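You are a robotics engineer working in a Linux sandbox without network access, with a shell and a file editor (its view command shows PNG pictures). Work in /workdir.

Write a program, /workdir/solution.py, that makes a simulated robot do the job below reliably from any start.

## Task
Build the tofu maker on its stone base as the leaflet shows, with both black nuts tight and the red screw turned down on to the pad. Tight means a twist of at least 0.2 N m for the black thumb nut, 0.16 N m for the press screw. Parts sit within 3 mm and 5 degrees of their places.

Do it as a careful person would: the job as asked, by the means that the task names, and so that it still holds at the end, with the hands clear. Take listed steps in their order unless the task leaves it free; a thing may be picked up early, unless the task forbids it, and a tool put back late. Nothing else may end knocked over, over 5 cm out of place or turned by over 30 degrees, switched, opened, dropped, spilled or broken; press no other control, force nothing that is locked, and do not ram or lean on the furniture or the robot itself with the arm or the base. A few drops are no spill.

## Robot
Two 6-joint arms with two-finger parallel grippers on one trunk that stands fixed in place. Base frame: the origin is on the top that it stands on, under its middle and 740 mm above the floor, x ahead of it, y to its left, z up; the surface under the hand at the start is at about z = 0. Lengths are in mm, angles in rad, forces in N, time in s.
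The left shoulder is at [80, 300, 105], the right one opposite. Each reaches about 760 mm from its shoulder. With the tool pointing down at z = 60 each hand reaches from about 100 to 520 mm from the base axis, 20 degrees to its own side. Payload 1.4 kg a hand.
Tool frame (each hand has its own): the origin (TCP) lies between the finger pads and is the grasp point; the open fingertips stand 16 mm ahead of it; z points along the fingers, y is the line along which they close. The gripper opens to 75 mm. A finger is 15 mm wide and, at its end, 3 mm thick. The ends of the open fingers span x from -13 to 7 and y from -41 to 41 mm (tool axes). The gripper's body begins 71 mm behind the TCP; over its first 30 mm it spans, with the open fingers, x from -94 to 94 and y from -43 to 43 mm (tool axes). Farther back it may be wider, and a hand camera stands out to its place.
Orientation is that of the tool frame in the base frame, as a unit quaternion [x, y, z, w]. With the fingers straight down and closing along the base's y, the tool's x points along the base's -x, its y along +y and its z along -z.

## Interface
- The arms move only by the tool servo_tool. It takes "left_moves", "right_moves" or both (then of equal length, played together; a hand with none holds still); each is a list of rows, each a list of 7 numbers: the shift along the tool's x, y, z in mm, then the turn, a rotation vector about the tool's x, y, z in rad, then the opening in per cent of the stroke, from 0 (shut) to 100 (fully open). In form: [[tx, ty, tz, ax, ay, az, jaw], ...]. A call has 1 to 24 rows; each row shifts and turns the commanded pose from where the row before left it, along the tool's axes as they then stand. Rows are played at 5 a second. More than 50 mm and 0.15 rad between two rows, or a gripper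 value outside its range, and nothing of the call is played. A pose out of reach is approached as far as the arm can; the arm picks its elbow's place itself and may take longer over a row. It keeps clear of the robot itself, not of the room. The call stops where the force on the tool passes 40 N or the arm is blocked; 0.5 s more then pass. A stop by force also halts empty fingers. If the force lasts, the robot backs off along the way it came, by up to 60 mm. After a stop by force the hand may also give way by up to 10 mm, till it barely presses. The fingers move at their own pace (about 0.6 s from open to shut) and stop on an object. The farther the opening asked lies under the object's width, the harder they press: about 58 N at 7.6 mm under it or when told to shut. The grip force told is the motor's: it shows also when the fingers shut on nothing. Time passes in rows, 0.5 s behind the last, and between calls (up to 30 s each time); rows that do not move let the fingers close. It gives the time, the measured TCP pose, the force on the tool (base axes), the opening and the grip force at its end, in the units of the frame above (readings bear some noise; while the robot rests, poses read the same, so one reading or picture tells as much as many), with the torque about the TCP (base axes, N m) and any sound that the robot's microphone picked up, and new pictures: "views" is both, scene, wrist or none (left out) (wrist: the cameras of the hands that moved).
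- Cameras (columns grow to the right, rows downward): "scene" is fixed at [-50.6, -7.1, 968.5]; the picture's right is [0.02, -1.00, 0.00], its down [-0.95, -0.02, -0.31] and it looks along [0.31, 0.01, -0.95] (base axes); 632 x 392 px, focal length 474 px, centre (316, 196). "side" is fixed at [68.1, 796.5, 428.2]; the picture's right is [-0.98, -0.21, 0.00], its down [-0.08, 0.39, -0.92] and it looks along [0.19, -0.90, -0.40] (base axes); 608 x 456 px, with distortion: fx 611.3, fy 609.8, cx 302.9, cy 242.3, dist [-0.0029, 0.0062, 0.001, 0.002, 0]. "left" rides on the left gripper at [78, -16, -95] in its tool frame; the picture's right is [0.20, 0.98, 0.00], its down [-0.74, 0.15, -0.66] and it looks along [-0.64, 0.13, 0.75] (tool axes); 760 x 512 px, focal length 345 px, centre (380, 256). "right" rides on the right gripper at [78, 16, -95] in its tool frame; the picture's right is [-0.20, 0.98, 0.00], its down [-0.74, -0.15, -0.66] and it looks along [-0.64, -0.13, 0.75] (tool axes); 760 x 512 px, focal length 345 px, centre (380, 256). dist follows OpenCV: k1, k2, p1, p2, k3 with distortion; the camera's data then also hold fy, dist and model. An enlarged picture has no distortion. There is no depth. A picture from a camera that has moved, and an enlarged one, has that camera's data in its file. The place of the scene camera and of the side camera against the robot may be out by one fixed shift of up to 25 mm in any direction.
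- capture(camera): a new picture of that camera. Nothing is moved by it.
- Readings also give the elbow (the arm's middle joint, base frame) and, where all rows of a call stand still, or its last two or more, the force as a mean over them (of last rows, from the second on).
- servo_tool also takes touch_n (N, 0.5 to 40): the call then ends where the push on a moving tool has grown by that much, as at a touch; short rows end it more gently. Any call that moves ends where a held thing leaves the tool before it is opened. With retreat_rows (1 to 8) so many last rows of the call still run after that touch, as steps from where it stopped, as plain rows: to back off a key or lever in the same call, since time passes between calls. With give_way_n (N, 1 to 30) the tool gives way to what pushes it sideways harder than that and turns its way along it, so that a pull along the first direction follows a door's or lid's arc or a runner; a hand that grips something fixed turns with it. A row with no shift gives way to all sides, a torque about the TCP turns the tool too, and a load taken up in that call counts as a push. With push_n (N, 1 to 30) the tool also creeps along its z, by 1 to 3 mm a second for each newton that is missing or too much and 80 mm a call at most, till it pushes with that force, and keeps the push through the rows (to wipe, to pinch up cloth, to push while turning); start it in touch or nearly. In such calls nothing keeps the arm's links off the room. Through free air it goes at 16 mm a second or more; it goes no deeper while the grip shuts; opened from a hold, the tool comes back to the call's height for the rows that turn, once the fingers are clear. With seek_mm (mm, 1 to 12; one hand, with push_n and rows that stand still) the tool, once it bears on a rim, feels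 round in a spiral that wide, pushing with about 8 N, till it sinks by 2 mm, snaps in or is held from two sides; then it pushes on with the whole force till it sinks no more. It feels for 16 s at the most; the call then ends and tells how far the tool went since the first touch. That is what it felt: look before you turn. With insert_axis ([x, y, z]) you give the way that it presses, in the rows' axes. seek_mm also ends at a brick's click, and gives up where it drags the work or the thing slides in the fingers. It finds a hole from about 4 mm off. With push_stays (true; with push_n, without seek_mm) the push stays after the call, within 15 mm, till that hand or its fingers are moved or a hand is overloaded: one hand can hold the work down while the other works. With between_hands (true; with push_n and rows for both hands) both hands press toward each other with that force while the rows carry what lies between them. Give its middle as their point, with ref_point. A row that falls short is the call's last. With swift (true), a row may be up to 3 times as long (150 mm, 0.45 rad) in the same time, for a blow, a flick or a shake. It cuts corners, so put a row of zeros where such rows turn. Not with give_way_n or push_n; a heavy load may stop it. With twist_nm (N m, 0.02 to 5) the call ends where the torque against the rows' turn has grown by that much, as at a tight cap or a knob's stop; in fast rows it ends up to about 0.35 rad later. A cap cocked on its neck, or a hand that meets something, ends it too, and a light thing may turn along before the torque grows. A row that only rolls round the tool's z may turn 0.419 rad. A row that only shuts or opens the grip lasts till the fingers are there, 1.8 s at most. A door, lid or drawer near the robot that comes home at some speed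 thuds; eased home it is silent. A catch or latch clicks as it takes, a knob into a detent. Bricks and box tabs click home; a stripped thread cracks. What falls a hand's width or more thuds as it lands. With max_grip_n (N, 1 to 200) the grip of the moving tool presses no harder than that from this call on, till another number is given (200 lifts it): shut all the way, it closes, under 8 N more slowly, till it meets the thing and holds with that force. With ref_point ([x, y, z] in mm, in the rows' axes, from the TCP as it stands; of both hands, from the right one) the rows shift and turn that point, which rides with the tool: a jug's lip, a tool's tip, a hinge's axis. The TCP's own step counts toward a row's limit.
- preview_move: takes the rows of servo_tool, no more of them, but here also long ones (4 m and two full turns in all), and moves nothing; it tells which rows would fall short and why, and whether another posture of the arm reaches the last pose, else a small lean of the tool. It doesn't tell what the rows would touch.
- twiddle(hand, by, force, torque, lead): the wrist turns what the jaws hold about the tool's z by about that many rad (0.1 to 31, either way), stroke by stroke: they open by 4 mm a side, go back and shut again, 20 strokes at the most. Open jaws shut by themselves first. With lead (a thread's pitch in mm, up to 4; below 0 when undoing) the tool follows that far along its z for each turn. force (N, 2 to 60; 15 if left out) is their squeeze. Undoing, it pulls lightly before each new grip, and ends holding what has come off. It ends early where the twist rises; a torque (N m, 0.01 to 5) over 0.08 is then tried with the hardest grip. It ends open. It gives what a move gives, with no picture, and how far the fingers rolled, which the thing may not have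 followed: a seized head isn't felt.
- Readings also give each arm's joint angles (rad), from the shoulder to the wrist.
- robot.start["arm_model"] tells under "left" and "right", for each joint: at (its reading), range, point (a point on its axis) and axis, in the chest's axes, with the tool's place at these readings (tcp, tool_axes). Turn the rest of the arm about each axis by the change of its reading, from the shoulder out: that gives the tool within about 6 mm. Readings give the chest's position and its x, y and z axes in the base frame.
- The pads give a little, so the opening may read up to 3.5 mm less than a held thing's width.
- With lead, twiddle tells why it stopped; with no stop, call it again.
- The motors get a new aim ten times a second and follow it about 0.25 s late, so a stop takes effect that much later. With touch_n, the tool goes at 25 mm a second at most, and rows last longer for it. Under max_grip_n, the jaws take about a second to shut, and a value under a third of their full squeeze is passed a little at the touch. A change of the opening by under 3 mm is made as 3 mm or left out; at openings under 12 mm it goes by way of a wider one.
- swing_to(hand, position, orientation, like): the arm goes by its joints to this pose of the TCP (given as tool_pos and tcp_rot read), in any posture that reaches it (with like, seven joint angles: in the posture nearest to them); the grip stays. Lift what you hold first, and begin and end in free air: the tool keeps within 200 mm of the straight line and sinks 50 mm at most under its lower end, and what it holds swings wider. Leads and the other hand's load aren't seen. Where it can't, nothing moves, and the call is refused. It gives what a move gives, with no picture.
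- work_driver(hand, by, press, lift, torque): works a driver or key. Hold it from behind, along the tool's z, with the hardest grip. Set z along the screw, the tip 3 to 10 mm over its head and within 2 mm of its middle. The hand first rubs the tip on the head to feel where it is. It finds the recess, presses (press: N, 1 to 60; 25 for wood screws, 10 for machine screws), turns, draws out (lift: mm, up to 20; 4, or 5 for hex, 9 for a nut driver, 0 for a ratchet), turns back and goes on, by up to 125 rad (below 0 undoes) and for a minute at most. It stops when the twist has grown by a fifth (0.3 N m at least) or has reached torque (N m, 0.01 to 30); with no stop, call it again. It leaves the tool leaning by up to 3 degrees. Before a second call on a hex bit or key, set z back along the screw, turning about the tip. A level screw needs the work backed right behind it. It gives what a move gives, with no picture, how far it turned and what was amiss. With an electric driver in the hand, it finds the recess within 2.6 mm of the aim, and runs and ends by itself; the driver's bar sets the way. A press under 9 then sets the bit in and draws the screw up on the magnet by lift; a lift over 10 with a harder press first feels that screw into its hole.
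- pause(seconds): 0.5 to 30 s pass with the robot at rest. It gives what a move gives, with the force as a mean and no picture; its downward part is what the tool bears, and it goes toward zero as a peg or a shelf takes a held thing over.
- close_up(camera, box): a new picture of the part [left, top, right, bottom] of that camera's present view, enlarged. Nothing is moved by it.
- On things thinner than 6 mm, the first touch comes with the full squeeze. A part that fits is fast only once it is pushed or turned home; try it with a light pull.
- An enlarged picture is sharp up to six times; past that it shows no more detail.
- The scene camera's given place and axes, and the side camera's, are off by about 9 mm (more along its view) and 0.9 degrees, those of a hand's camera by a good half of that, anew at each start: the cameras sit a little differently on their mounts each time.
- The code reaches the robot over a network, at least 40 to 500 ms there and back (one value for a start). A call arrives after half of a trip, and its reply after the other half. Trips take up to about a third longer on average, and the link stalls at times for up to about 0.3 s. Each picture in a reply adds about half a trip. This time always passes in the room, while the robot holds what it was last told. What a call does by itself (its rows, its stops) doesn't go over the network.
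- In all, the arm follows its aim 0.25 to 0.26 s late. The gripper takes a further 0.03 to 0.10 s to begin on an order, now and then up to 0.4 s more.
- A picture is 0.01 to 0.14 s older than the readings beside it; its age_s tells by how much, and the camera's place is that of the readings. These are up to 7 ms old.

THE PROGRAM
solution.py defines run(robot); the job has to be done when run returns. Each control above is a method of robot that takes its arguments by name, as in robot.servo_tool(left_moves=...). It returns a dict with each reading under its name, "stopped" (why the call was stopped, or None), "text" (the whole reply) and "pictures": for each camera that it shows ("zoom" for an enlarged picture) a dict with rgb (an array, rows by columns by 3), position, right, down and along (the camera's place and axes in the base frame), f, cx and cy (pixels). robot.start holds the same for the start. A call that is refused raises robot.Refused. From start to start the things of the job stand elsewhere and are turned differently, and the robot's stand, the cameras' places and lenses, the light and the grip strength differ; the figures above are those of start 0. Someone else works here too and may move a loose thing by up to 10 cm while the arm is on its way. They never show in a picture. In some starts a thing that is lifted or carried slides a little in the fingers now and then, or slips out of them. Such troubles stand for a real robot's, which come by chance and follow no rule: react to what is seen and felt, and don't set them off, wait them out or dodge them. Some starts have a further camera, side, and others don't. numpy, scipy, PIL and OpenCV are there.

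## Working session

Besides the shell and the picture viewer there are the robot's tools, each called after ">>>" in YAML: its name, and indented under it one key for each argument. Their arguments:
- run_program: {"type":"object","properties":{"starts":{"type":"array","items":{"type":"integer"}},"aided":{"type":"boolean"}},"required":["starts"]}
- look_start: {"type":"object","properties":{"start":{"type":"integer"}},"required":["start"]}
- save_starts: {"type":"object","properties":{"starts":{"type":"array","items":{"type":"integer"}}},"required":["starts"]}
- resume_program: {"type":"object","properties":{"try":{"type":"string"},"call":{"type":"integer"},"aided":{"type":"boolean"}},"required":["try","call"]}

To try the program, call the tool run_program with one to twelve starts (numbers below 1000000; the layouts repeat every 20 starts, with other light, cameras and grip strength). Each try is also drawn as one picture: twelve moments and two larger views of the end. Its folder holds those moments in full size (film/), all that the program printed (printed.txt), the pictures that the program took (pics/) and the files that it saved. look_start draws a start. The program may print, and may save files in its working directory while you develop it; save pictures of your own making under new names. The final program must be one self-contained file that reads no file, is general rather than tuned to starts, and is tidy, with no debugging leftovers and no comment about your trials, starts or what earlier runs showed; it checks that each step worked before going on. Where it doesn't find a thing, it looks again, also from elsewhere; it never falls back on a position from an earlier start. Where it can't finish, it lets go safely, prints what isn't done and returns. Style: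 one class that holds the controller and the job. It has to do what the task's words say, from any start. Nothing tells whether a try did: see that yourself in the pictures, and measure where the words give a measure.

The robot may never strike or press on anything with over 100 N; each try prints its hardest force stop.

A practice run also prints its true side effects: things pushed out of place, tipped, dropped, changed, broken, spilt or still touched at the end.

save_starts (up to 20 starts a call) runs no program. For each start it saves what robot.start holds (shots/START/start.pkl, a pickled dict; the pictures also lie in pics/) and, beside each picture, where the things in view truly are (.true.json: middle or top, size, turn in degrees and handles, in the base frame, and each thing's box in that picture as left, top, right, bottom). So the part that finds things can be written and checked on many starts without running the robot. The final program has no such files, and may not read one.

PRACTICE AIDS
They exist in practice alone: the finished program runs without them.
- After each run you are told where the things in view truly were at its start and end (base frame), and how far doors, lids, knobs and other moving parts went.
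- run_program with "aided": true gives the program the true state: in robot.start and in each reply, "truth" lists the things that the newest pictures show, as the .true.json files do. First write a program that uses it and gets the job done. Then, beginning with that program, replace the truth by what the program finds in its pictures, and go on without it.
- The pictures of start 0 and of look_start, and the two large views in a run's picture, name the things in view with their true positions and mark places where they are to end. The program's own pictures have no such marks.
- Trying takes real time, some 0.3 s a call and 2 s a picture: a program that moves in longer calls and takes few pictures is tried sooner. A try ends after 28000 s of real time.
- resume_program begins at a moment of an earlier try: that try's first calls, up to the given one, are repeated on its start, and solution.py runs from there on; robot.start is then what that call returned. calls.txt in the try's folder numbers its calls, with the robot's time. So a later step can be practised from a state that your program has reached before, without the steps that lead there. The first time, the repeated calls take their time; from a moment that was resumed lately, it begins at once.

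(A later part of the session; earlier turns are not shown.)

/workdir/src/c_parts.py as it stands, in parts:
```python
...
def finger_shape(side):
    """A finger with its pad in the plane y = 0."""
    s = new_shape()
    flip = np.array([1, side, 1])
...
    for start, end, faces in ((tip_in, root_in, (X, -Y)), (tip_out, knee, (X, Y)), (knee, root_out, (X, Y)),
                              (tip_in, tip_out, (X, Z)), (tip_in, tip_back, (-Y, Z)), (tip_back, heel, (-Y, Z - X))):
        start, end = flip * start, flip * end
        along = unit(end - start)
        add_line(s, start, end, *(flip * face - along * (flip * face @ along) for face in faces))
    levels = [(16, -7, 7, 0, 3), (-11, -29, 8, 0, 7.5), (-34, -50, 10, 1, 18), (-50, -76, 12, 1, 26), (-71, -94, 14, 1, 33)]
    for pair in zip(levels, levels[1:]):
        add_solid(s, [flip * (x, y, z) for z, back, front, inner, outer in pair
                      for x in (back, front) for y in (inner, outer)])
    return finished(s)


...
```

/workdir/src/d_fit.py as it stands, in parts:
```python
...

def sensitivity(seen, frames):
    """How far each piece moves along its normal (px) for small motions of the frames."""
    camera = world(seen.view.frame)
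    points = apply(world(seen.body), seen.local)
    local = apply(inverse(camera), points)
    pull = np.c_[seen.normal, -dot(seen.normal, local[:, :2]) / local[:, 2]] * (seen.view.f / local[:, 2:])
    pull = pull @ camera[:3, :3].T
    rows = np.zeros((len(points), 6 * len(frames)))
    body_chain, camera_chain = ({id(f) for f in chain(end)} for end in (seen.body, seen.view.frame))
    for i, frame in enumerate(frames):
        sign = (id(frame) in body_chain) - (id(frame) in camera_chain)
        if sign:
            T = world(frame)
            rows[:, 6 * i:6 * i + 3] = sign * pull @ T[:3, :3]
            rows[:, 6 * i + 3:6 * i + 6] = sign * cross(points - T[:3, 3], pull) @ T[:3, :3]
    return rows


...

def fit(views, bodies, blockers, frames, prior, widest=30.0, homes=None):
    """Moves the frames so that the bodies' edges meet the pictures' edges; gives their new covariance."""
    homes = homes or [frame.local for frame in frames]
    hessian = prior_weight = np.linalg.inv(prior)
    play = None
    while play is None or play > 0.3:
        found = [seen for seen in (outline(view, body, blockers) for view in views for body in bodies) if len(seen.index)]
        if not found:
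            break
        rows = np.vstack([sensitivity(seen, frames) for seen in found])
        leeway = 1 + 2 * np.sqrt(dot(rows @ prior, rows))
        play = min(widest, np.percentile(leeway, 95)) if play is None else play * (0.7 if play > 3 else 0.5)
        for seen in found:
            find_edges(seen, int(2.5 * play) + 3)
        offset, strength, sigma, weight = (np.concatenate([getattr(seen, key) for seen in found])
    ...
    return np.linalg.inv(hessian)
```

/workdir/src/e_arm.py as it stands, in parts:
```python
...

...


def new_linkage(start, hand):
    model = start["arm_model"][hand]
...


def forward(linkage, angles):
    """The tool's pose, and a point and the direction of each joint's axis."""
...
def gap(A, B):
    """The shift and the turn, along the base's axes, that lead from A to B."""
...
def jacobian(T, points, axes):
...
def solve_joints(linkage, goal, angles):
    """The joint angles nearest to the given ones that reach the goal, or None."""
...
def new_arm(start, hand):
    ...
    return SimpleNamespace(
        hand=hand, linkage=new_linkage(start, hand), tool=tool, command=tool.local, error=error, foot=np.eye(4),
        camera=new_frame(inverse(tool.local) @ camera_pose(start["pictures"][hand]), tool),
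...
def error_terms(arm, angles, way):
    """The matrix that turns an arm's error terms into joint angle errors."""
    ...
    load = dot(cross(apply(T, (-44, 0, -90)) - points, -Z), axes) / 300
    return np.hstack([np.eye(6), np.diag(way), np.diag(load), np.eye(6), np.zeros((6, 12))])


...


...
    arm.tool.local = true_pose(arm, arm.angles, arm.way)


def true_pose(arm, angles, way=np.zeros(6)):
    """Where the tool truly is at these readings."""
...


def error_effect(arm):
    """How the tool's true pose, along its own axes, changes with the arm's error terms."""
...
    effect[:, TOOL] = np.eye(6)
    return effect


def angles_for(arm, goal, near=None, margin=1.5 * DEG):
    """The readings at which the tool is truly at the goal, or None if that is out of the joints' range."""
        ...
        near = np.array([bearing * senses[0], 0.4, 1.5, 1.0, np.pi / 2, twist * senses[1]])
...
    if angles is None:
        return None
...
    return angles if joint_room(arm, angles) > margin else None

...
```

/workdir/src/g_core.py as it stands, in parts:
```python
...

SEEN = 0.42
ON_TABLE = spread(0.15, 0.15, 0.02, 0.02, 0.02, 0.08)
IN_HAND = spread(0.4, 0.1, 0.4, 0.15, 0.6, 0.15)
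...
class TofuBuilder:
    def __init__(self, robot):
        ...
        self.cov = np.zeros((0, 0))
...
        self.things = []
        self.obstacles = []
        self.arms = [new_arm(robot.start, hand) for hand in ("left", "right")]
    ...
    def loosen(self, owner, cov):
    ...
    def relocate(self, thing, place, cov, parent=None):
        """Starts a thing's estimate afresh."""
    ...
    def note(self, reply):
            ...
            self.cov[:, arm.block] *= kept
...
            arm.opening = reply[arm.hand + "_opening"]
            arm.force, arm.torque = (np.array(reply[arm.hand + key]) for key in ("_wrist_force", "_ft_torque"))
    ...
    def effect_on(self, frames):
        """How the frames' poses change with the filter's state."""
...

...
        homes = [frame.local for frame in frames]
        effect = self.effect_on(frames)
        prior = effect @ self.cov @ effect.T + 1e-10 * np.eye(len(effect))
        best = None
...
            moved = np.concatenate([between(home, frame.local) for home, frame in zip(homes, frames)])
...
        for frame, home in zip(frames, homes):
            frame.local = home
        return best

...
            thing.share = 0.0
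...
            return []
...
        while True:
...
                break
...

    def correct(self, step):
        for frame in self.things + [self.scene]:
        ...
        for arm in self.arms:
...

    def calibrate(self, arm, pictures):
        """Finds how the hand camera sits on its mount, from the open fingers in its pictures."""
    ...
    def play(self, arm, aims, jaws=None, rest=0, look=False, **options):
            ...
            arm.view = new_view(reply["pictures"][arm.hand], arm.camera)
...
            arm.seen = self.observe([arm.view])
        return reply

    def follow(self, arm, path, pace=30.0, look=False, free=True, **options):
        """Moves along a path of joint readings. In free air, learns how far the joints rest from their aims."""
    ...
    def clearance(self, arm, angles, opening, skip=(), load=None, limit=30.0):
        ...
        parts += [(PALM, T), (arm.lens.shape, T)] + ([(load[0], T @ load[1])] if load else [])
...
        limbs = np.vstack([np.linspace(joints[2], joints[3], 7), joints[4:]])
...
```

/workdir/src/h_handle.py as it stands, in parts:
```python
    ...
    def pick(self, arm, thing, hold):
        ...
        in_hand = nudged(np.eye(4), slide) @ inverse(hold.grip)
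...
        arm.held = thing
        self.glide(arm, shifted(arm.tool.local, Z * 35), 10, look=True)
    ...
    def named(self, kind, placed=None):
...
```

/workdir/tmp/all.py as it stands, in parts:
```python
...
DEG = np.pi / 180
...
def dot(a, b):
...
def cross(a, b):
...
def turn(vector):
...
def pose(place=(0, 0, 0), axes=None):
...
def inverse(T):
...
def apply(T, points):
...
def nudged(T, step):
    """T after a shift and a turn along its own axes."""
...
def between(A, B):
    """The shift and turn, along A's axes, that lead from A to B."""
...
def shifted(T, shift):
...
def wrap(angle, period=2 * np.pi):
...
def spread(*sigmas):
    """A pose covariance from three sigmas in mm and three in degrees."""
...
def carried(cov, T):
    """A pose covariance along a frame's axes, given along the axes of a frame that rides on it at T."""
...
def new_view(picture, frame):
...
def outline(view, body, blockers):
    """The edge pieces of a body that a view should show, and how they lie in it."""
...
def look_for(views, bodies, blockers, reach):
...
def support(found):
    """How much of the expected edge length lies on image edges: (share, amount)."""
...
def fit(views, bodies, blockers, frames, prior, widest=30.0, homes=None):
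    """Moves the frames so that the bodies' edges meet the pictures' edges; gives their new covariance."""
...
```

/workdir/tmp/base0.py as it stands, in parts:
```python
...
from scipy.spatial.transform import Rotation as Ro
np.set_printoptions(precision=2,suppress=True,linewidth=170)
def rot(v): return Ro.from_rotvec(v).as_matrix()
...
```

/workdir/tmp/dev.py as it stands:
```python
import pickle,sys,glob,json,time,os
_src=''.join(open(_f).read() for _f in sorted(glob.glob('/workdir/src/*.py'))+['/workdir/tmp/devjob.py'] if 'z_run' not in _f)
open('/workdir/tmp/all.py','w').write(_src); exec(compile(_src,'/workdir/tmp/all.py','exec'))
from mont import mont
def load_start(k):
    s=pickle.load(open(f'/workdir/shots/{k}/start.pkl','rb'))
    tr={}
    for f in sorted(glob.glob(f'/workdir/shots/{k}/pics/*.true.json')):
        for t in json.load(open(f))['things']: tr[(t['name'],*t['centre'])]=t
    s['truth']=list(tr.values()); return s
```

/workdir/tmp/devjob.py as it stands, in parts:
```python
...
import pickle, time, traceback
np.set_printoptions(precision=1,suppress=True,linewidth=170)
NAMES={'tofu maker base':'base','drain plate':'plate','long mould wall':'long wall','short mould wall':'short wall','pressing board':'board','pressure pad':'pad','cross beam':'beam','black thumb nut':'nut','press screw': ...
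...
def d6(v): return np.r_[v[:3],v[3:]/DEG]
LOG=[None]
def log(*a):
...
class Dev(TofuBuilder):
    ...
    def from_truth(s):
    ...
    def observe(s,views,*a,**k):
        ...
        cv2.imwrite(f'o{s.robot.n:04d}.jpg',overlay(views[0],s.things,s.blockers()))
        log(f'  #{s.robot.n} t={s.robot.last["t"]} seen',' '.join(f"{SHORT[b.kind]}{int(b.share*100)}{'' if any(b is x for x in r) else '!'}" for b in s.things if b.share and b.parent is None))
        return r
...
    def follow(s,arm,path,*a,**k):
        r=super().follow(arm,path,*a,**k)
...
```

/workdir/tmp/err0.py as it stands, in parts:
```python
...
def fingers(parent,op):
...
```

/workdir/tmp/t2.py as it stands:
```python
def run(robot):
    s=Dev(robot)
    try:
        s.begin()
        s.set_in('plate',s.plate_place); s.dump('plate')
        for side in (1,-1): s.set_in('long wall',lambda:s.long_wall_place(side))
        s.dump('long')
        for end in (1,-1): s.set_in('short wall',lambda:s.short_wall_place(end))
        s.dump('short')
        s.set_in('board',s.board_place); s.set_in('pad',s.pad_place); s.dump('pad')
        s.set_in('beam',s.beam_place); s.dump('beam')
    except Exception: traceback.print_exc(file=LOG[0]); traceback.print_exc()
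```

```bash
cd /workdir
python3 - <<'EOF'
p='/workdir/src/c_parts.py'; s=open(p).read()
s=s.replace("levels = [(17, -6, 7, 0, 3)","levels = [(16, -7, 7, 0, 3)")
s=s.replace('''    tip_in, tip_out, tip_back = (7, 0, FINGER_TIP), (7, 2.8, FINGER_TIP), (-5.6, 0, FINGER_TIP)
    knee, root_out, root_in, heel = (7.2, 7.5, -11), (7.1, 19.8, -40), (13.7, 2.8, -40), (-45.2, 1.8, -30)''','''    tip_in, tip_out, tip_back = (5.7, 0, 14.9), (5.7, 2.8, 14.9), (-6.9, 0, 14.9)
    knee, root_out, root_in, heel = (5.9, 7.5, -12.1), (5.8, 19.8, -41.1), (12.4, 2.8, -41.1), (-46.5, 1.8, -31.1)''')
s=s.replace("FINGER_TIP = 16.0\n","")
open(p,'w').write(s)

p='/workdir/src/e_arm.py'; s=open(p).read()
i=s.index("# An arm's error has"); j=s.index("def new_linkage")
s=s[:i]+'''# The terms of an arm's error: for each joint an offset, a backlash, a sag and a passing play, then how the tool and
# the arm's foot are set off. The readings are taken to be right about the TCP's place at the start.
OFFSET, BACKLASH, SAG, PLAY, TOOL, FOOT = (slice(6 * i, 6 * i + 6) for i in range(6))
ERROR_SIGMA = np.array([[0.6, 0.5, 0.6, 3.2, 2.0, 2.8], [0.08, 0.03, 0.03, 0.04, 0.08, 0.05],
                        [0.01, 0.3, 0.5, 0.6, 0.6, 0.1], [0.07, 0.06, 0.07, 0.1, 0.1, 0.1],
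                        [40, 30, 40, 0.3, 0.3, 0.3], [50, 50, 50, 0.25, 0.25, 0.1]]).ravel() * DEG
ERROR_DRIFT = np.repeat([0.03, 0, 0.1, 0, 0.1, 0.3], 6) * ERROR_SIGMA


'''+s[j:]
s=s.replace("np.eye(6), np.zeros((6, 6))])","np.eye(6), np.zeros((6, 12))])")
i=s.index("def true_pose"); j=s.index("def angles_for")
s=s[:i]+'''def foot_error(arm):
    """The motion, in the base frame, by which the whole arm is set off."""
    R = turn(arm.error[FOOT][3:])
    home, bent = (forward(arm.linkage, arm.linkage.at + way * arm.error[OFFSET])[0][:3, 3] for way in (0, 1))
    return pose(home + arm.error[FOOT][:3] - R @ bent, R)


def set_error(arm, error):
    arm.error = error
    arm.foot = foot_error(arm)
    arm.tool.local = true_pose(arm, arm.angles, arm.way)


def true_pose(arm, angles, way=np.zeros(6)):
    """Where the tool truly is at these readings."""
    bent = forward(arm.linkage, angles + error_terms(arm, angles, way) @ arm.error)[0]
    return nudged(arm.foot @ bent, arm.error[TOOL])


def error_effect(arm):
    """How the tool's true pose, along its own axes, changes with the arm's error terms."""
    terms = error_terms(arm, arm.angles, arm.way)
    now, home = forward(arm.linkage, arm.angles + terms @ arm.error), forward(arm.linkage, arm.linkage.at + arm.error[OFFSET])
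    effect = jacobian(*now) @ terms
    effect[:3, OFFSET] -= jacobian(*home)[:3]
    effect[:, FOOT] = np.eye(6)
    effect[:3, FOOT][:, 3:] = cross(np.eye(3), now[0][:3, 3] - home[0][:3, 3]).T
    effect = np.kron(np.eye(2), arm.tool.local[:3, :3].T) @ effect
    effect[:, TOOL] = np.eye(6)
    return effect


'''+s[j:]
s=s.replace("angles = solve_joints(arm.linkage, goal @ inverse(nudged(np.eye(4), arm.error[TOOL])), near)","angles = solve_joints(arm.linkage, inverse(arm.foot) @ goal @ inverse(nudged(np.eye(4), arm.error[TOOL])), near)")
s=s.replace('''    angles = angles - error_terms(arm, angles, np.zeros(6)) @ arm.error
''','''    angles = angles - error_terms(arm, angles - arm.error[OFFSET], np.zeros(6)) @ arm.error
''')
s=s.replace("command=tool.local, error=error,","command=tool.local, error=error, foot=np.eye(4),")
open(p,'w').write(s)

p='/workdir/src/g_core.py'; s=open(p).read()
s=s.replace('''            arm.error *= kept
''','')
s=s.replace('''            self.loosen(arm, np.diag((1 - kept ** 2) * ERROR_SIGMA ** 2))
            arm.tool.local = true_pose(arm, arm.angles, arm.way)
''','''            self.loosen(arm, np.diag((1 - kept ** 2) * ERROR_SIGMA ** 2 + np.abs(change).max() * ERROR_DRIFT ** 2))
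            set_error(arm, arm.error * kept)
''')
s=s.replace('''            arm.error += step[arm.block]
            arm.tool.local = true_pose(arm, arm.angles, arm.way)
''','''            set_error(arm, arm.error + step[arm.block])
''')
i=s.index("    def observe("); j=s.index("    def correct(")
s=s[:i]+'''    def match(self, views, bodies, eye, starts):
        """The best of several fits of bodies to views, begun at the belief and at draws from it. Changes nothing."""
        frames, blockers = [eye] + bodies, self.blockers()
        homes = [frame.local for frame in frames]
        effect = self.effect_on(frames)
        prior = effect @ self.cov @ effect.T + 1e-10 * np.eye(len(effect))
        best = None
        for start in starts:
            start = np.linalg.cholesky(prior) @ self.draws.normal(size=len(prior)) if start is None else start
            for frame, home, step in zip(frames, homes, np.resize(start, (len(frames), 6))):
                frame.local = nudged(home, step)
            cov = fit(views, bodies, blockers, frames, prior, homes=homes)
            shares, amounts = np.array([support(look_for(views, [body], blockers, 3)) for body in bodies]).T
            moved = np.concatenate([between(home, frame.local) for home, frame in zip(homes, frames)])
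            merit = np.sqrt(amounts) @ np.maximum(shares - 0.3, 0) - 0.02 * moved @ np.linalg.solve(prior, moved)
            if best is None or merit > best.merit:
                best = SimpleNamespace(merit=merit, shares=shares, amounts=amounts, moved=moved, cov=cov,
                                       prior=prior, effect=effect)
        for frame, home in zip(frames, homes):
            frame.local = home
        return best

    def observe(self, views):
        """Fits the things to one camera's views and updates the belief; gives the things that are where expected."""
        blockers, eye = self.blockers(), views[0].frame.parent or views[0].frame
        lying = [thing for thing in self.things if thing.parent is None]
        bodies = [thing for thing in lying if sum(outline(view, thing, blockers).weight.sum() for view in views) > 4]
        for thing in lying:
            thing.share = 0.0
            self.loosen(thing, ON_TABLE)
        if not bodies:
            return []
        found = self.match(views, bodies, eye, [np.zeros(6)])
        unsure = np.sqrt(np.diag(found.prior)[3:6]).max() > 1 * DEG
        if unsure or np.average(found.shares, weights=found.amounts + 1e-6) < 0.55:
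            found = self.match(views, bodies, eye, [found.moved] + [None] * (14 if unsure else 4))
        while True:
            for body, share in zip(bodies, found.shares):
                body.share = share
            if found.shares.min() >= SEEN:
                break
            keep = found.shares >= min(SEEN, found.shares.min() + 0.15)
            bodies = [body for body, kept in zip(bodies, keep) if kept]
            if not bodies:
                return []
            found = self.match(views, bodies, eye, [found.moved.reshape(-1, 6)[np.r_[True, keep]]])
        gain = np.linalg.solve(found.prior, found.effect @ self.cov).T
        self.cov += gain @ (found.cov - found.prior) @ gain.T
        self.cov = (self.cov + self.cov.T) / 2
        self.correct(gain @ found.moved)
        return bodies

    def track(self, arm):
        """Fits what a hand holds to its newest picture; searches farther where it has slid in the fingers."""
        thing, views, blockers = arm.held, [arm.view], self.blockers()
        home = thing.local

        def trial(slide, prior):
            thing.local = nudged(np.eye(4), slide) @ home
            cov = fit(views, [thing], blockers, [thing], prior)
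            return support(look_for(views, [thing], blockers, 3))[0], thing.local, cov

        best = trial(np.zeros(6), thing.slack + carried(IN_HAND, home))
        if best[0] < thing.usual - 0.08:
            slid = max((trial(np.array([x, 0, z, 0, tip * DEG, 0]), carried(spread(3, 0.5, 3, 1, 4, 1), home))
                        for x in (-7, 0, 7) for z in (-6, 0, 6, 12) for tip in (-10, 0, 10)), key=lambda t: t[0])
            best = slid if slid[0] > best[0] + 0.04 else best
        thing.share, thing.local, thing.slack = best if best[0] >= SEEN else (best[0], home, thing.slack)
        thing.usual += 0.5 * (max(thing.share, 0.6) - thing.usual)

'''+s[j:]
s=s.replace('''            arm.seen = self.observe([arm.view])
''','''            if arm.held:
                self.track(arm)
            arm.seen = self.observe([arm.view])
''')
s=s.replace("ON_TABLE = spread(","SEEN = 0.42\nON_TABLE = spread(")
s=s.replace("        self.things = []\n","        self.draws = np.random.default_rng(0)\n        self.things = []\n")
s=s.replace("joints = forward(arm.linkage, angles)[1]","joints = apply(arm.foot, forward(arm.linkage, angles)[1])")
open(p,'w').write(s)

p='/workdir/src/h_handle.py'; s=open(p).read()
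s=s.replace('''        self.relocate(thing, in_hand, carried(spread(1.2, 0.5, 1.2, 1, 2, 1), in_hand), arm.tool)
''','''        self.relocate(thing, in_hand, ON_TABLE, arm.tool)
        thing.slack, thing.usual = carried(spread(1.2, 0.5, 1.2, 1, 2, 1), in_hand), 0.75
''')
open(p,'w').write(s)
p='/workdir/tmp/devjob.py'; s=open(p).read()
s=s.replace('''    def follow(s''','''    def track(s,arm):
        h=arm.held.local; super().track(arm); d=d6(between(np.eye(4),arm.held.local@inverse(h)))
        log(f'  #{s.robot.n} held {arm.held.kind} {arm.held.share:.2f} op {arm.opening} grip {s.robot.last[arm.hand+"_grip_force"]}',d,'SLID' if np.abs(d).max()>3 else '')
    def follow(s''')
s=s.replace("""' '.join(f"{b.kind}:{b.share:.2f}{'' if any(b is x for x in r) else '!'}" for b in s.things if b.share))""","""' '.join(f"{SHORT[b.kind]}{int(b.share*100)}{'' if any(b is x for x in r) else '!'}" for b in s.things if b.share and b.parent is None))""")
s=s.replace("def d6(v)","SHORT={'base':'B','plate':'P','long wall':'L','short wall':'S','board':'Bd','pad':'Pd','beam':'Bm','nut':'N','screw':'Sc','stand':'St','rack':'R','leaflet':'Lf'}\ndef d6(v)")
s=s.replace("np.set_printoptions(precision=2","np.set_printoptions(precision=1")
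open(p,'w').write(s)
EOF
./build.sh tmp/t2.py; cd tmp; cat > x.py <<'EOF'
from dev import *
np.set_printoptions(precision=2)
st=load_start(1); s=Dev(SimpleNamespace(start=st,Refused=Exception)); s.from_truth(); L,R=s.arms
# jacobian check
R.angles=R.angles+np.array([.8,-.2,.3,-.3,.1,.5]); set_error(R,ERROR_SIGMA*np.random.default_rng(1).normal(size=36)); E=error_effect(R); T=R.tool.local; e0=R.error.copy(); N=[]
for i in range(36):
    e=e0.copy(); e[i]+=1e-5; set_error(R,e); N.append(between(T,R.tool.local)/1e-5)
print(np.abs((np.array(N).T-E)*ERROR_SIGMA).max(1)); set_error(R,e0); print(d6(gap(true_pose(R,angles_for(R,T)),T)))
for k in (1,2,3,4,6,9,16):
    st=load_start(k); s=Dev(SimpleNamespace(start=st,Refused=Exception)); s.from_truth()
    for a in s.arms:
        s.calibrate(a,[st['pictures'][a.hand]]); t=time.time(); T=a.tool.local
        r=s.observe([new_view(st['pictures'][a.hand],a.camera)]); print(k,a.hand,d6(gap(T,a.tool.local)),[(SHORT[b.kind],round(float(b.share),2)) for b in s.things if b.share],round(time.time()-t,1))
EOF
python3 x.py | sed 's/  */ /g'
```

```text
1335 solution.py
[0.05 0.09 0.16 0. 0. 0. ]
[-0. -0. 0. -0. 0. 0.]
1 left [ 0.24 -0.24 0.56 0.12 -0.61 -1.12] [('B', 0.76), ('Bm', 0.96), ('Sc', 0.75), ('St', 0.91)] 4.4
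1 right [-0.33 -0.01 0.58 -0.2 5.47 -4.46] [('L', 0.83), ('S', 0.87), ('L', 0.79), ('S', 0.84), ('N', 0.71)] 4.7
2 left [-0.1 -0.56 0.15 2.32 -4.33 -0.56] [('B', 0.73), ('Bm', 0.88), ('Sc', 0.74), ('St', 0.74)] 5.0
2 right [-0.26 0.27 -0.46 1.04 1.03 1.94] [('N', 0.6)] 0.9
3 left [-0.13 -0.3 1.26 2.67 6.38 0.21] [('B', 0.7), ('Bm', 0.97)] 2.7
3 right [ 0.27 -0.08 0.91 -0.83 -2.51 1.58] [('L', 0.86), ('N', 0.79)] 1.8
4 left [-0.17 -0.55 0.3 2.25 -0.32 -0.22] [('B', 0.5), ('Bm', 0.24)] 3.1
4 right [-0.17 -0.62 1.2 -1.27 0.35 1.97] [('N', 0.76)] 0.8
6 left [ 0.2 -0.38 0.4 1.27 0.14 1.99] [('B', 0.62), ('Bm', 0.96)] 2.6
6 right [ 0.08 -0.95 2.43 -0.79 -0.5 0.55] [('N', 0.86)] 1.1
9 left [ 0.12 0.26 -0.08 -0.37 1.15 -0.2 ] [('B', 0.66), ('Bm', 0.95), ('St', 0.95)] 3.3
9 right [ 0.19 -0.15 1.75 0.16 -1.69 2.41] [('N', 0.78)] 0.8
16 left [ 0.27 1.06 1.04 0.94 1.97 -0.88] [('B', 0.6), ('Bm', 0.85)] 2.5
16 right [-0.12 0.03 0.77 1.09 -0.8 0.15] [('L', 0.85), ('N', 0.72)] 1.4
```

```bash
cd /workdir && python3 - <<'EOF'
p='/workdir/src/d_fit.py'; s=open(p).read()
s=s.replace('''def sensitivity(seen, frames):
    """How far each piece moves along its normal (px) for small motions of the frames."""
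''','''def sensitivity(seen, frames, way=None):
    """How far each piece moves along its normal, or another way (px), for small motions of the frames."""
    way = seen.normal if way is None else np.broadcast_to(way, seen.normal.shape)
''')
s=s.replace("pull = np.c_[seen.normal, -dot(seen.normal, local[:, :2]) / local[:, 2]]","pull = np.c_[way, -dot(way, local[:, :2]) / local[:, 2]]")
s=s.replace("def fit(views, bodies, blockers, frames, prior, widest=30.0, homes=None):","def fit(views, bodies, blockers, frames, prior, widest=10.0, homes=None):")
s+='''

def edge_distances(view):
    """For each of eight directions, how far each pixel lies from an image edge whose normal has that direction."""
    if not hasattr(view, "distances"):
        gx, gy = view.slopes
        channel = np.argmax(gx ** 2 + gy ** 2, axis=2)[..., None]
        gain = 1000 / (view.smooth.mean(2) + 40)
        gx, gy = (np.take_along_axis(slope, channel, 2)[..., 0] * gain for slope in (gx, gy))
        edges = cv2.Canny(gx.astype(np.int16), gy.astype(np.int16), 18, 40, L2gradient=True) > 0
        angle = np.arctan2(gy, gx)
        masks = [edges & (np.abs(wrap(angle - k * np.pi / 8, np.pi)) < 0.3) for k in range(8)]
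        view.distances = np.array([cv2.distanceTransform((~mask).astype(np.uint8), cv2.DIST_L2, 3) for mask in masks])
    return view.distances


def likely_steps(view, bodies, blockers, frames, prior, draws, count=4):
    """A few motions of the frames, drawn from the prior and bred on, that bring the bodies' edges near image edges."""
    found = [seen for seen in (outline(view, body, blockers) for body in bodies) if len(seen.index)]
    if not found:
        return []
    root = np.linalg.cholesky(prior)
    weight = np.concatenate([seen.weight / np.sqrt(seen.weight.sum()) for seen in found])
    chosen = draws.choice(len(weight), 300, p=weight / weight.sum())
    pixel, normal = (np.vstack([getattr(seen, key) for seen in found])[chosen] for key in ("pixel", "normal"))
    rates = [np.vstack([sensitivity(seen, frames, way) for seen in found])[chosen] @ root for way in np.eye(2)]
    direction = np.round(np.arctan2(normal[:, 1], normal[:, 0]) / (np.pi / 8)).astype(int) % 8
    flock = draws.normal(size=(4000, len(prior)))
    for width, jitter in ((8, 0.35), (5, 0.2), (3.5, 0.1), (2.5, 0.05), (2, 0)):
        nearness = np.exp(-edge_distances(view) / width)
        nearness -= np.array([cv2.blur(layer, (61, 61)) for layer in nearness])
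        u, v = (np.clip(pixel[:, k] + flock @ rates[k].T + 0.5, 0, view.size[k] - 1).astype(int) for k in (0, 1))
        flock = flock[np.argsort(0.0005 * dot(flock, flock) - nearness[direction, v, u].mean(1))[:60]]
        if jitter:
            flock = np.repeat(flock, 40, axis=0) + jitter * draws.normal(size=(2400, len(prior)))
    picks = []
    for draw in flock:
        if len(picks) < count and all(np.hypot(*(rate @ (draw - other) for rate in rates)).mean() > 4 for other in picks):
            picks.append(draw)
    return [root @ draw for draw in picks]
'''
open(p,'w').write(s)
p='/workdir/src/g_core.py'; s=open(p).read()
s=s.replace('''    def match(self, views, bodies, eye, starts):
        """The best of several fits of bodies to views, begun at the belief and at draws from it. Changes nothing."""''','''    def match(self, views, bodies, eye, start, search=0.0):
        """The best fit of bodies to views from a start; with search, also from that many sigmas off. Changes nothing."""''')
s=s.replace('''        best = None
        for start in starts:
            start = np.linalg.cholesky(prior) @ self.draws.normal(size=len(prior)) if start is None else start
            for frame, home, step in zip(frames, homes, np.resize(start, (len(frames), 6))):''','''        best = None
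        others = likely_steps(views[0], bodies, blockers, frames, prior * search ** 2, self.draws) if search else []
        for start in [start] + others:
            for frame, home, step in zip(frames, homes, np.resize(start, (len(frames), 6))):''')
s=s.replace("cov = fit(views, bodies, blockers, frames, prior, homes=homes)","cov = fit(views, bodies, blockers, frames, prior, 4 if start.any() else 10, homes)")
s=s.replace("found = self.match(views, bodies, eye, [np.zeros(6)])","found = self.match(views, bodies, eye, np.zeros(6))")
s=s.replace("found = self.match(views, bodies, eye, [found.moved] + [None] * (14 if unsure else 4))","found = self.match(views, bodies, eye, found.moved, 1.2 if unsure else 2.5)")
s=s.replace("eye, [found.moved.reshape(-1, 6)[np.r_[True, keep]]])","eye, found.moved.reshape(-1, 6)[np.r_[True, keep]])")
open(p,'w').write(s)
EOF
cd tmp; cat > x.py <<'EOF'
from dev import *
rng=np.random.default_rng(0)
for k in range(19):
  for a in (0,1):
    st=load_start(k); s=Dev(SimpleNamespace(start=st,Refused=Exception)); s.from_truth(); a=s.arms[a]
    sh=np.r_[rng.normal(size=2)*9,0]
    G=np.zeros((len(s.cov),2))
    for t in s.things: t.local=shifted(t.local,sh); G[t.block][:3]=t.local[:2,:3].T
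    s.cov+=G@G.T*100
    s.calibrate(a,[st['pictures'][a.hand]]); t=time.time(); T=a.tool.local
    r=s.observe([new_view(st['pictures'][a.hand],a.camera)]); b=[x for x in st['truth'] if 'maker base' in x['name']][0]
    print(k,a.hand[0],d6(gap(T,a.tool.local))[3:],s.named('base')[0].local[:2,3]-b['centre'][:2],' '.join(SHORT[b.kind]+str(int(b.share*100)) for b in s.things if b.share),round(time.time()-t,1),end=' | ')
  print()
EOF
python3 x.py | sed 's/  */ /g'
```

```text
0 l [1. 2.1 1.5] [-0.8 1.2] B64 Bm94 St87 1.0 | 0 r [-1.1 0.1 0.1] [-0. -0.5] L85 S78 L85 S78 N47 1.3 | 
1 l [ 0.1 -0.6 -1.1] [0. 0.3] B76 Bm96 Sc75 St91 1.1 | 1 r [-0.2 5.4 -4.5] [0.9 0.2] L83 S86 L78 S84 N71 1.0 | 
2 l [ 2.2 -4.4 -0.3] [-0.3 0.3] B68 Bm87 Sc74 St74 1.2 | 2 r [-0.3 1.6 1.5] [-2.1 -8.6] N69 0.4 | 
3 l [2.7 6.4 0.2] [-0.3 0.5] B69 Bm96 0.6 | 3 r [-1. -1.8 2. ] [-4.2 -1.3] N78 0.3 | 
4 l [ 0.1 -2.1 1.4] [-0.3 0.6] B68 Bm95 0.7 | 4 r [-0.4 0.1 0.9] [5.9 4.6] N78 0.4 | 
5 l [ 0.3 1.5 -0.9] [-0.5 0.3] B73 Bm93 0.8 | 5 r [-1. -2.6 1.3] [-0.8 -1.2] L88 S82 L80 S82 1.0 | 
6 l [1.3 0.1 2. ] [0.2 0.5] B62 Bm95 0.7 | 6 r [-0.1 -0.4 1. ] [-0.9 3.8] N87 0.3 | 
7 l [-0.7 -2.7 1.8] [-0.2 0.7] B61 Bm93 Sc75 St71 1.2 | 7 r [-1.1 3.1 -0. ] [-1. -0.8] L83 S95 L75 S85 0.7 | 
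8 l [-0.9 -1.4 -3.3] [ 1. -0.6] B69 Bm90 Sc80 St75 0.9 | 8 r [-0.7 -2.8 -0.6] [-1.4 0.1] L80 S87 L85 S90 N57 1.0 | 
9 l [-0.4 1.2 -0.2] [-0.6 -0.2] B65 Bm95 0.9 | 9 r [ 1. -1.9 0.9] [8.1 4.4] L18 N78 0.5 | 
10 l [-0.1 -0.3 -0.9] [-0.8 0.9] B72 Bm91 Sc71 St89 1.1 | 10 r [-0.4 1.2 1.1] [-0.3 -0.3] L78 S91 L77 S89 1.1 | 
11 l [-2. 1.5 -4.4] [ 0.3 -0.1] B60 Bm92 0.9 | 11 r [ 1. 1.2 -0.6] [1.2 0. ] L88 L72 N67 0.6 | 
12 l [0.7 1. 0.5] [1.9 2.2] B35 Bm85 0.8 | 12 r [-2.3 -3.6 -0.1] [0.6 0.2] L80 L64 N66 0.6 | 
13 l [ 0.6 -1. -4. ] [-0.1 -1.3] B48 Bm89 Sc71 St69 1.2 | 13 r [ 0. 1.6 -0.1] [-0.1 0.3] L82 L67 N76 0.5 | 
14 l [-1.8 2.8 3.8] [-0. 0.7] B74 Bm97 0.8 | 14 r [-1. -0.1 1.5] [-5.7 -4.8] N78 0.4 | 
15 l [ 1.1 -1.3 0.8] [-0.2 0.5] B65 Bm90 Sc73 St83 1.2 | 15 r [-1.2 -2.6 0.5] [1.2 0.2] L94 L88 0.7 | 
16 l [ 0.9 2. -0.8] [ 0.5 -1.4] B60 Bm85 0.8 | 16 r [ 1.3 -1.7 0.4] [2. 0.9] L84 N73 0.8 | 
17 l [ 0.7 1.2 -1.3] [ 0.9 -0.9] B63 Bm79 0.9 | 17 r [ 3.8 3.7 -0.6] [-0.6 -0.9] L82 S89 L83 S91 Bm92 1.0 | 
18 l [0.7 4.1 4.4] [1.7 0.6] B51 Bm84 Sc74 St71 1.2 | 18 r [ 0.3 -0.2 -4.5] [ 1.3 -1.4] L91 L70 N67 1.0 | 
```

```bash
cd /workdir && ls && wc -l src/*.py tmp/devjob.py tmp/t2.py && cat build.sh
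```

```text
__pycache__
build.sh
pics
runs
shots
solution.py
src
start0
tmp
   90 src/a_math.py
  128 src/b_shape.py
  147 src/c_parts.py
  231 src/d_fit.py
  188 src/e_arm.py
  308 src/g_core.py
  204 src/h_handle.py
   68 tmp/devjob.py
   12 tmp/t2.py
 1376 total
#!/bin/bash
# build.sh final | build.sh <dev file>
cd /workdir
if [ "$1" = final ]; then cat src/*.py > solution.py; else cat $(ls src/*.py | grep -v z_run) tmp/devjob.py "$1" > solution.py; fi
python3 -m py_compile solution.py && wc -l solution.py
```

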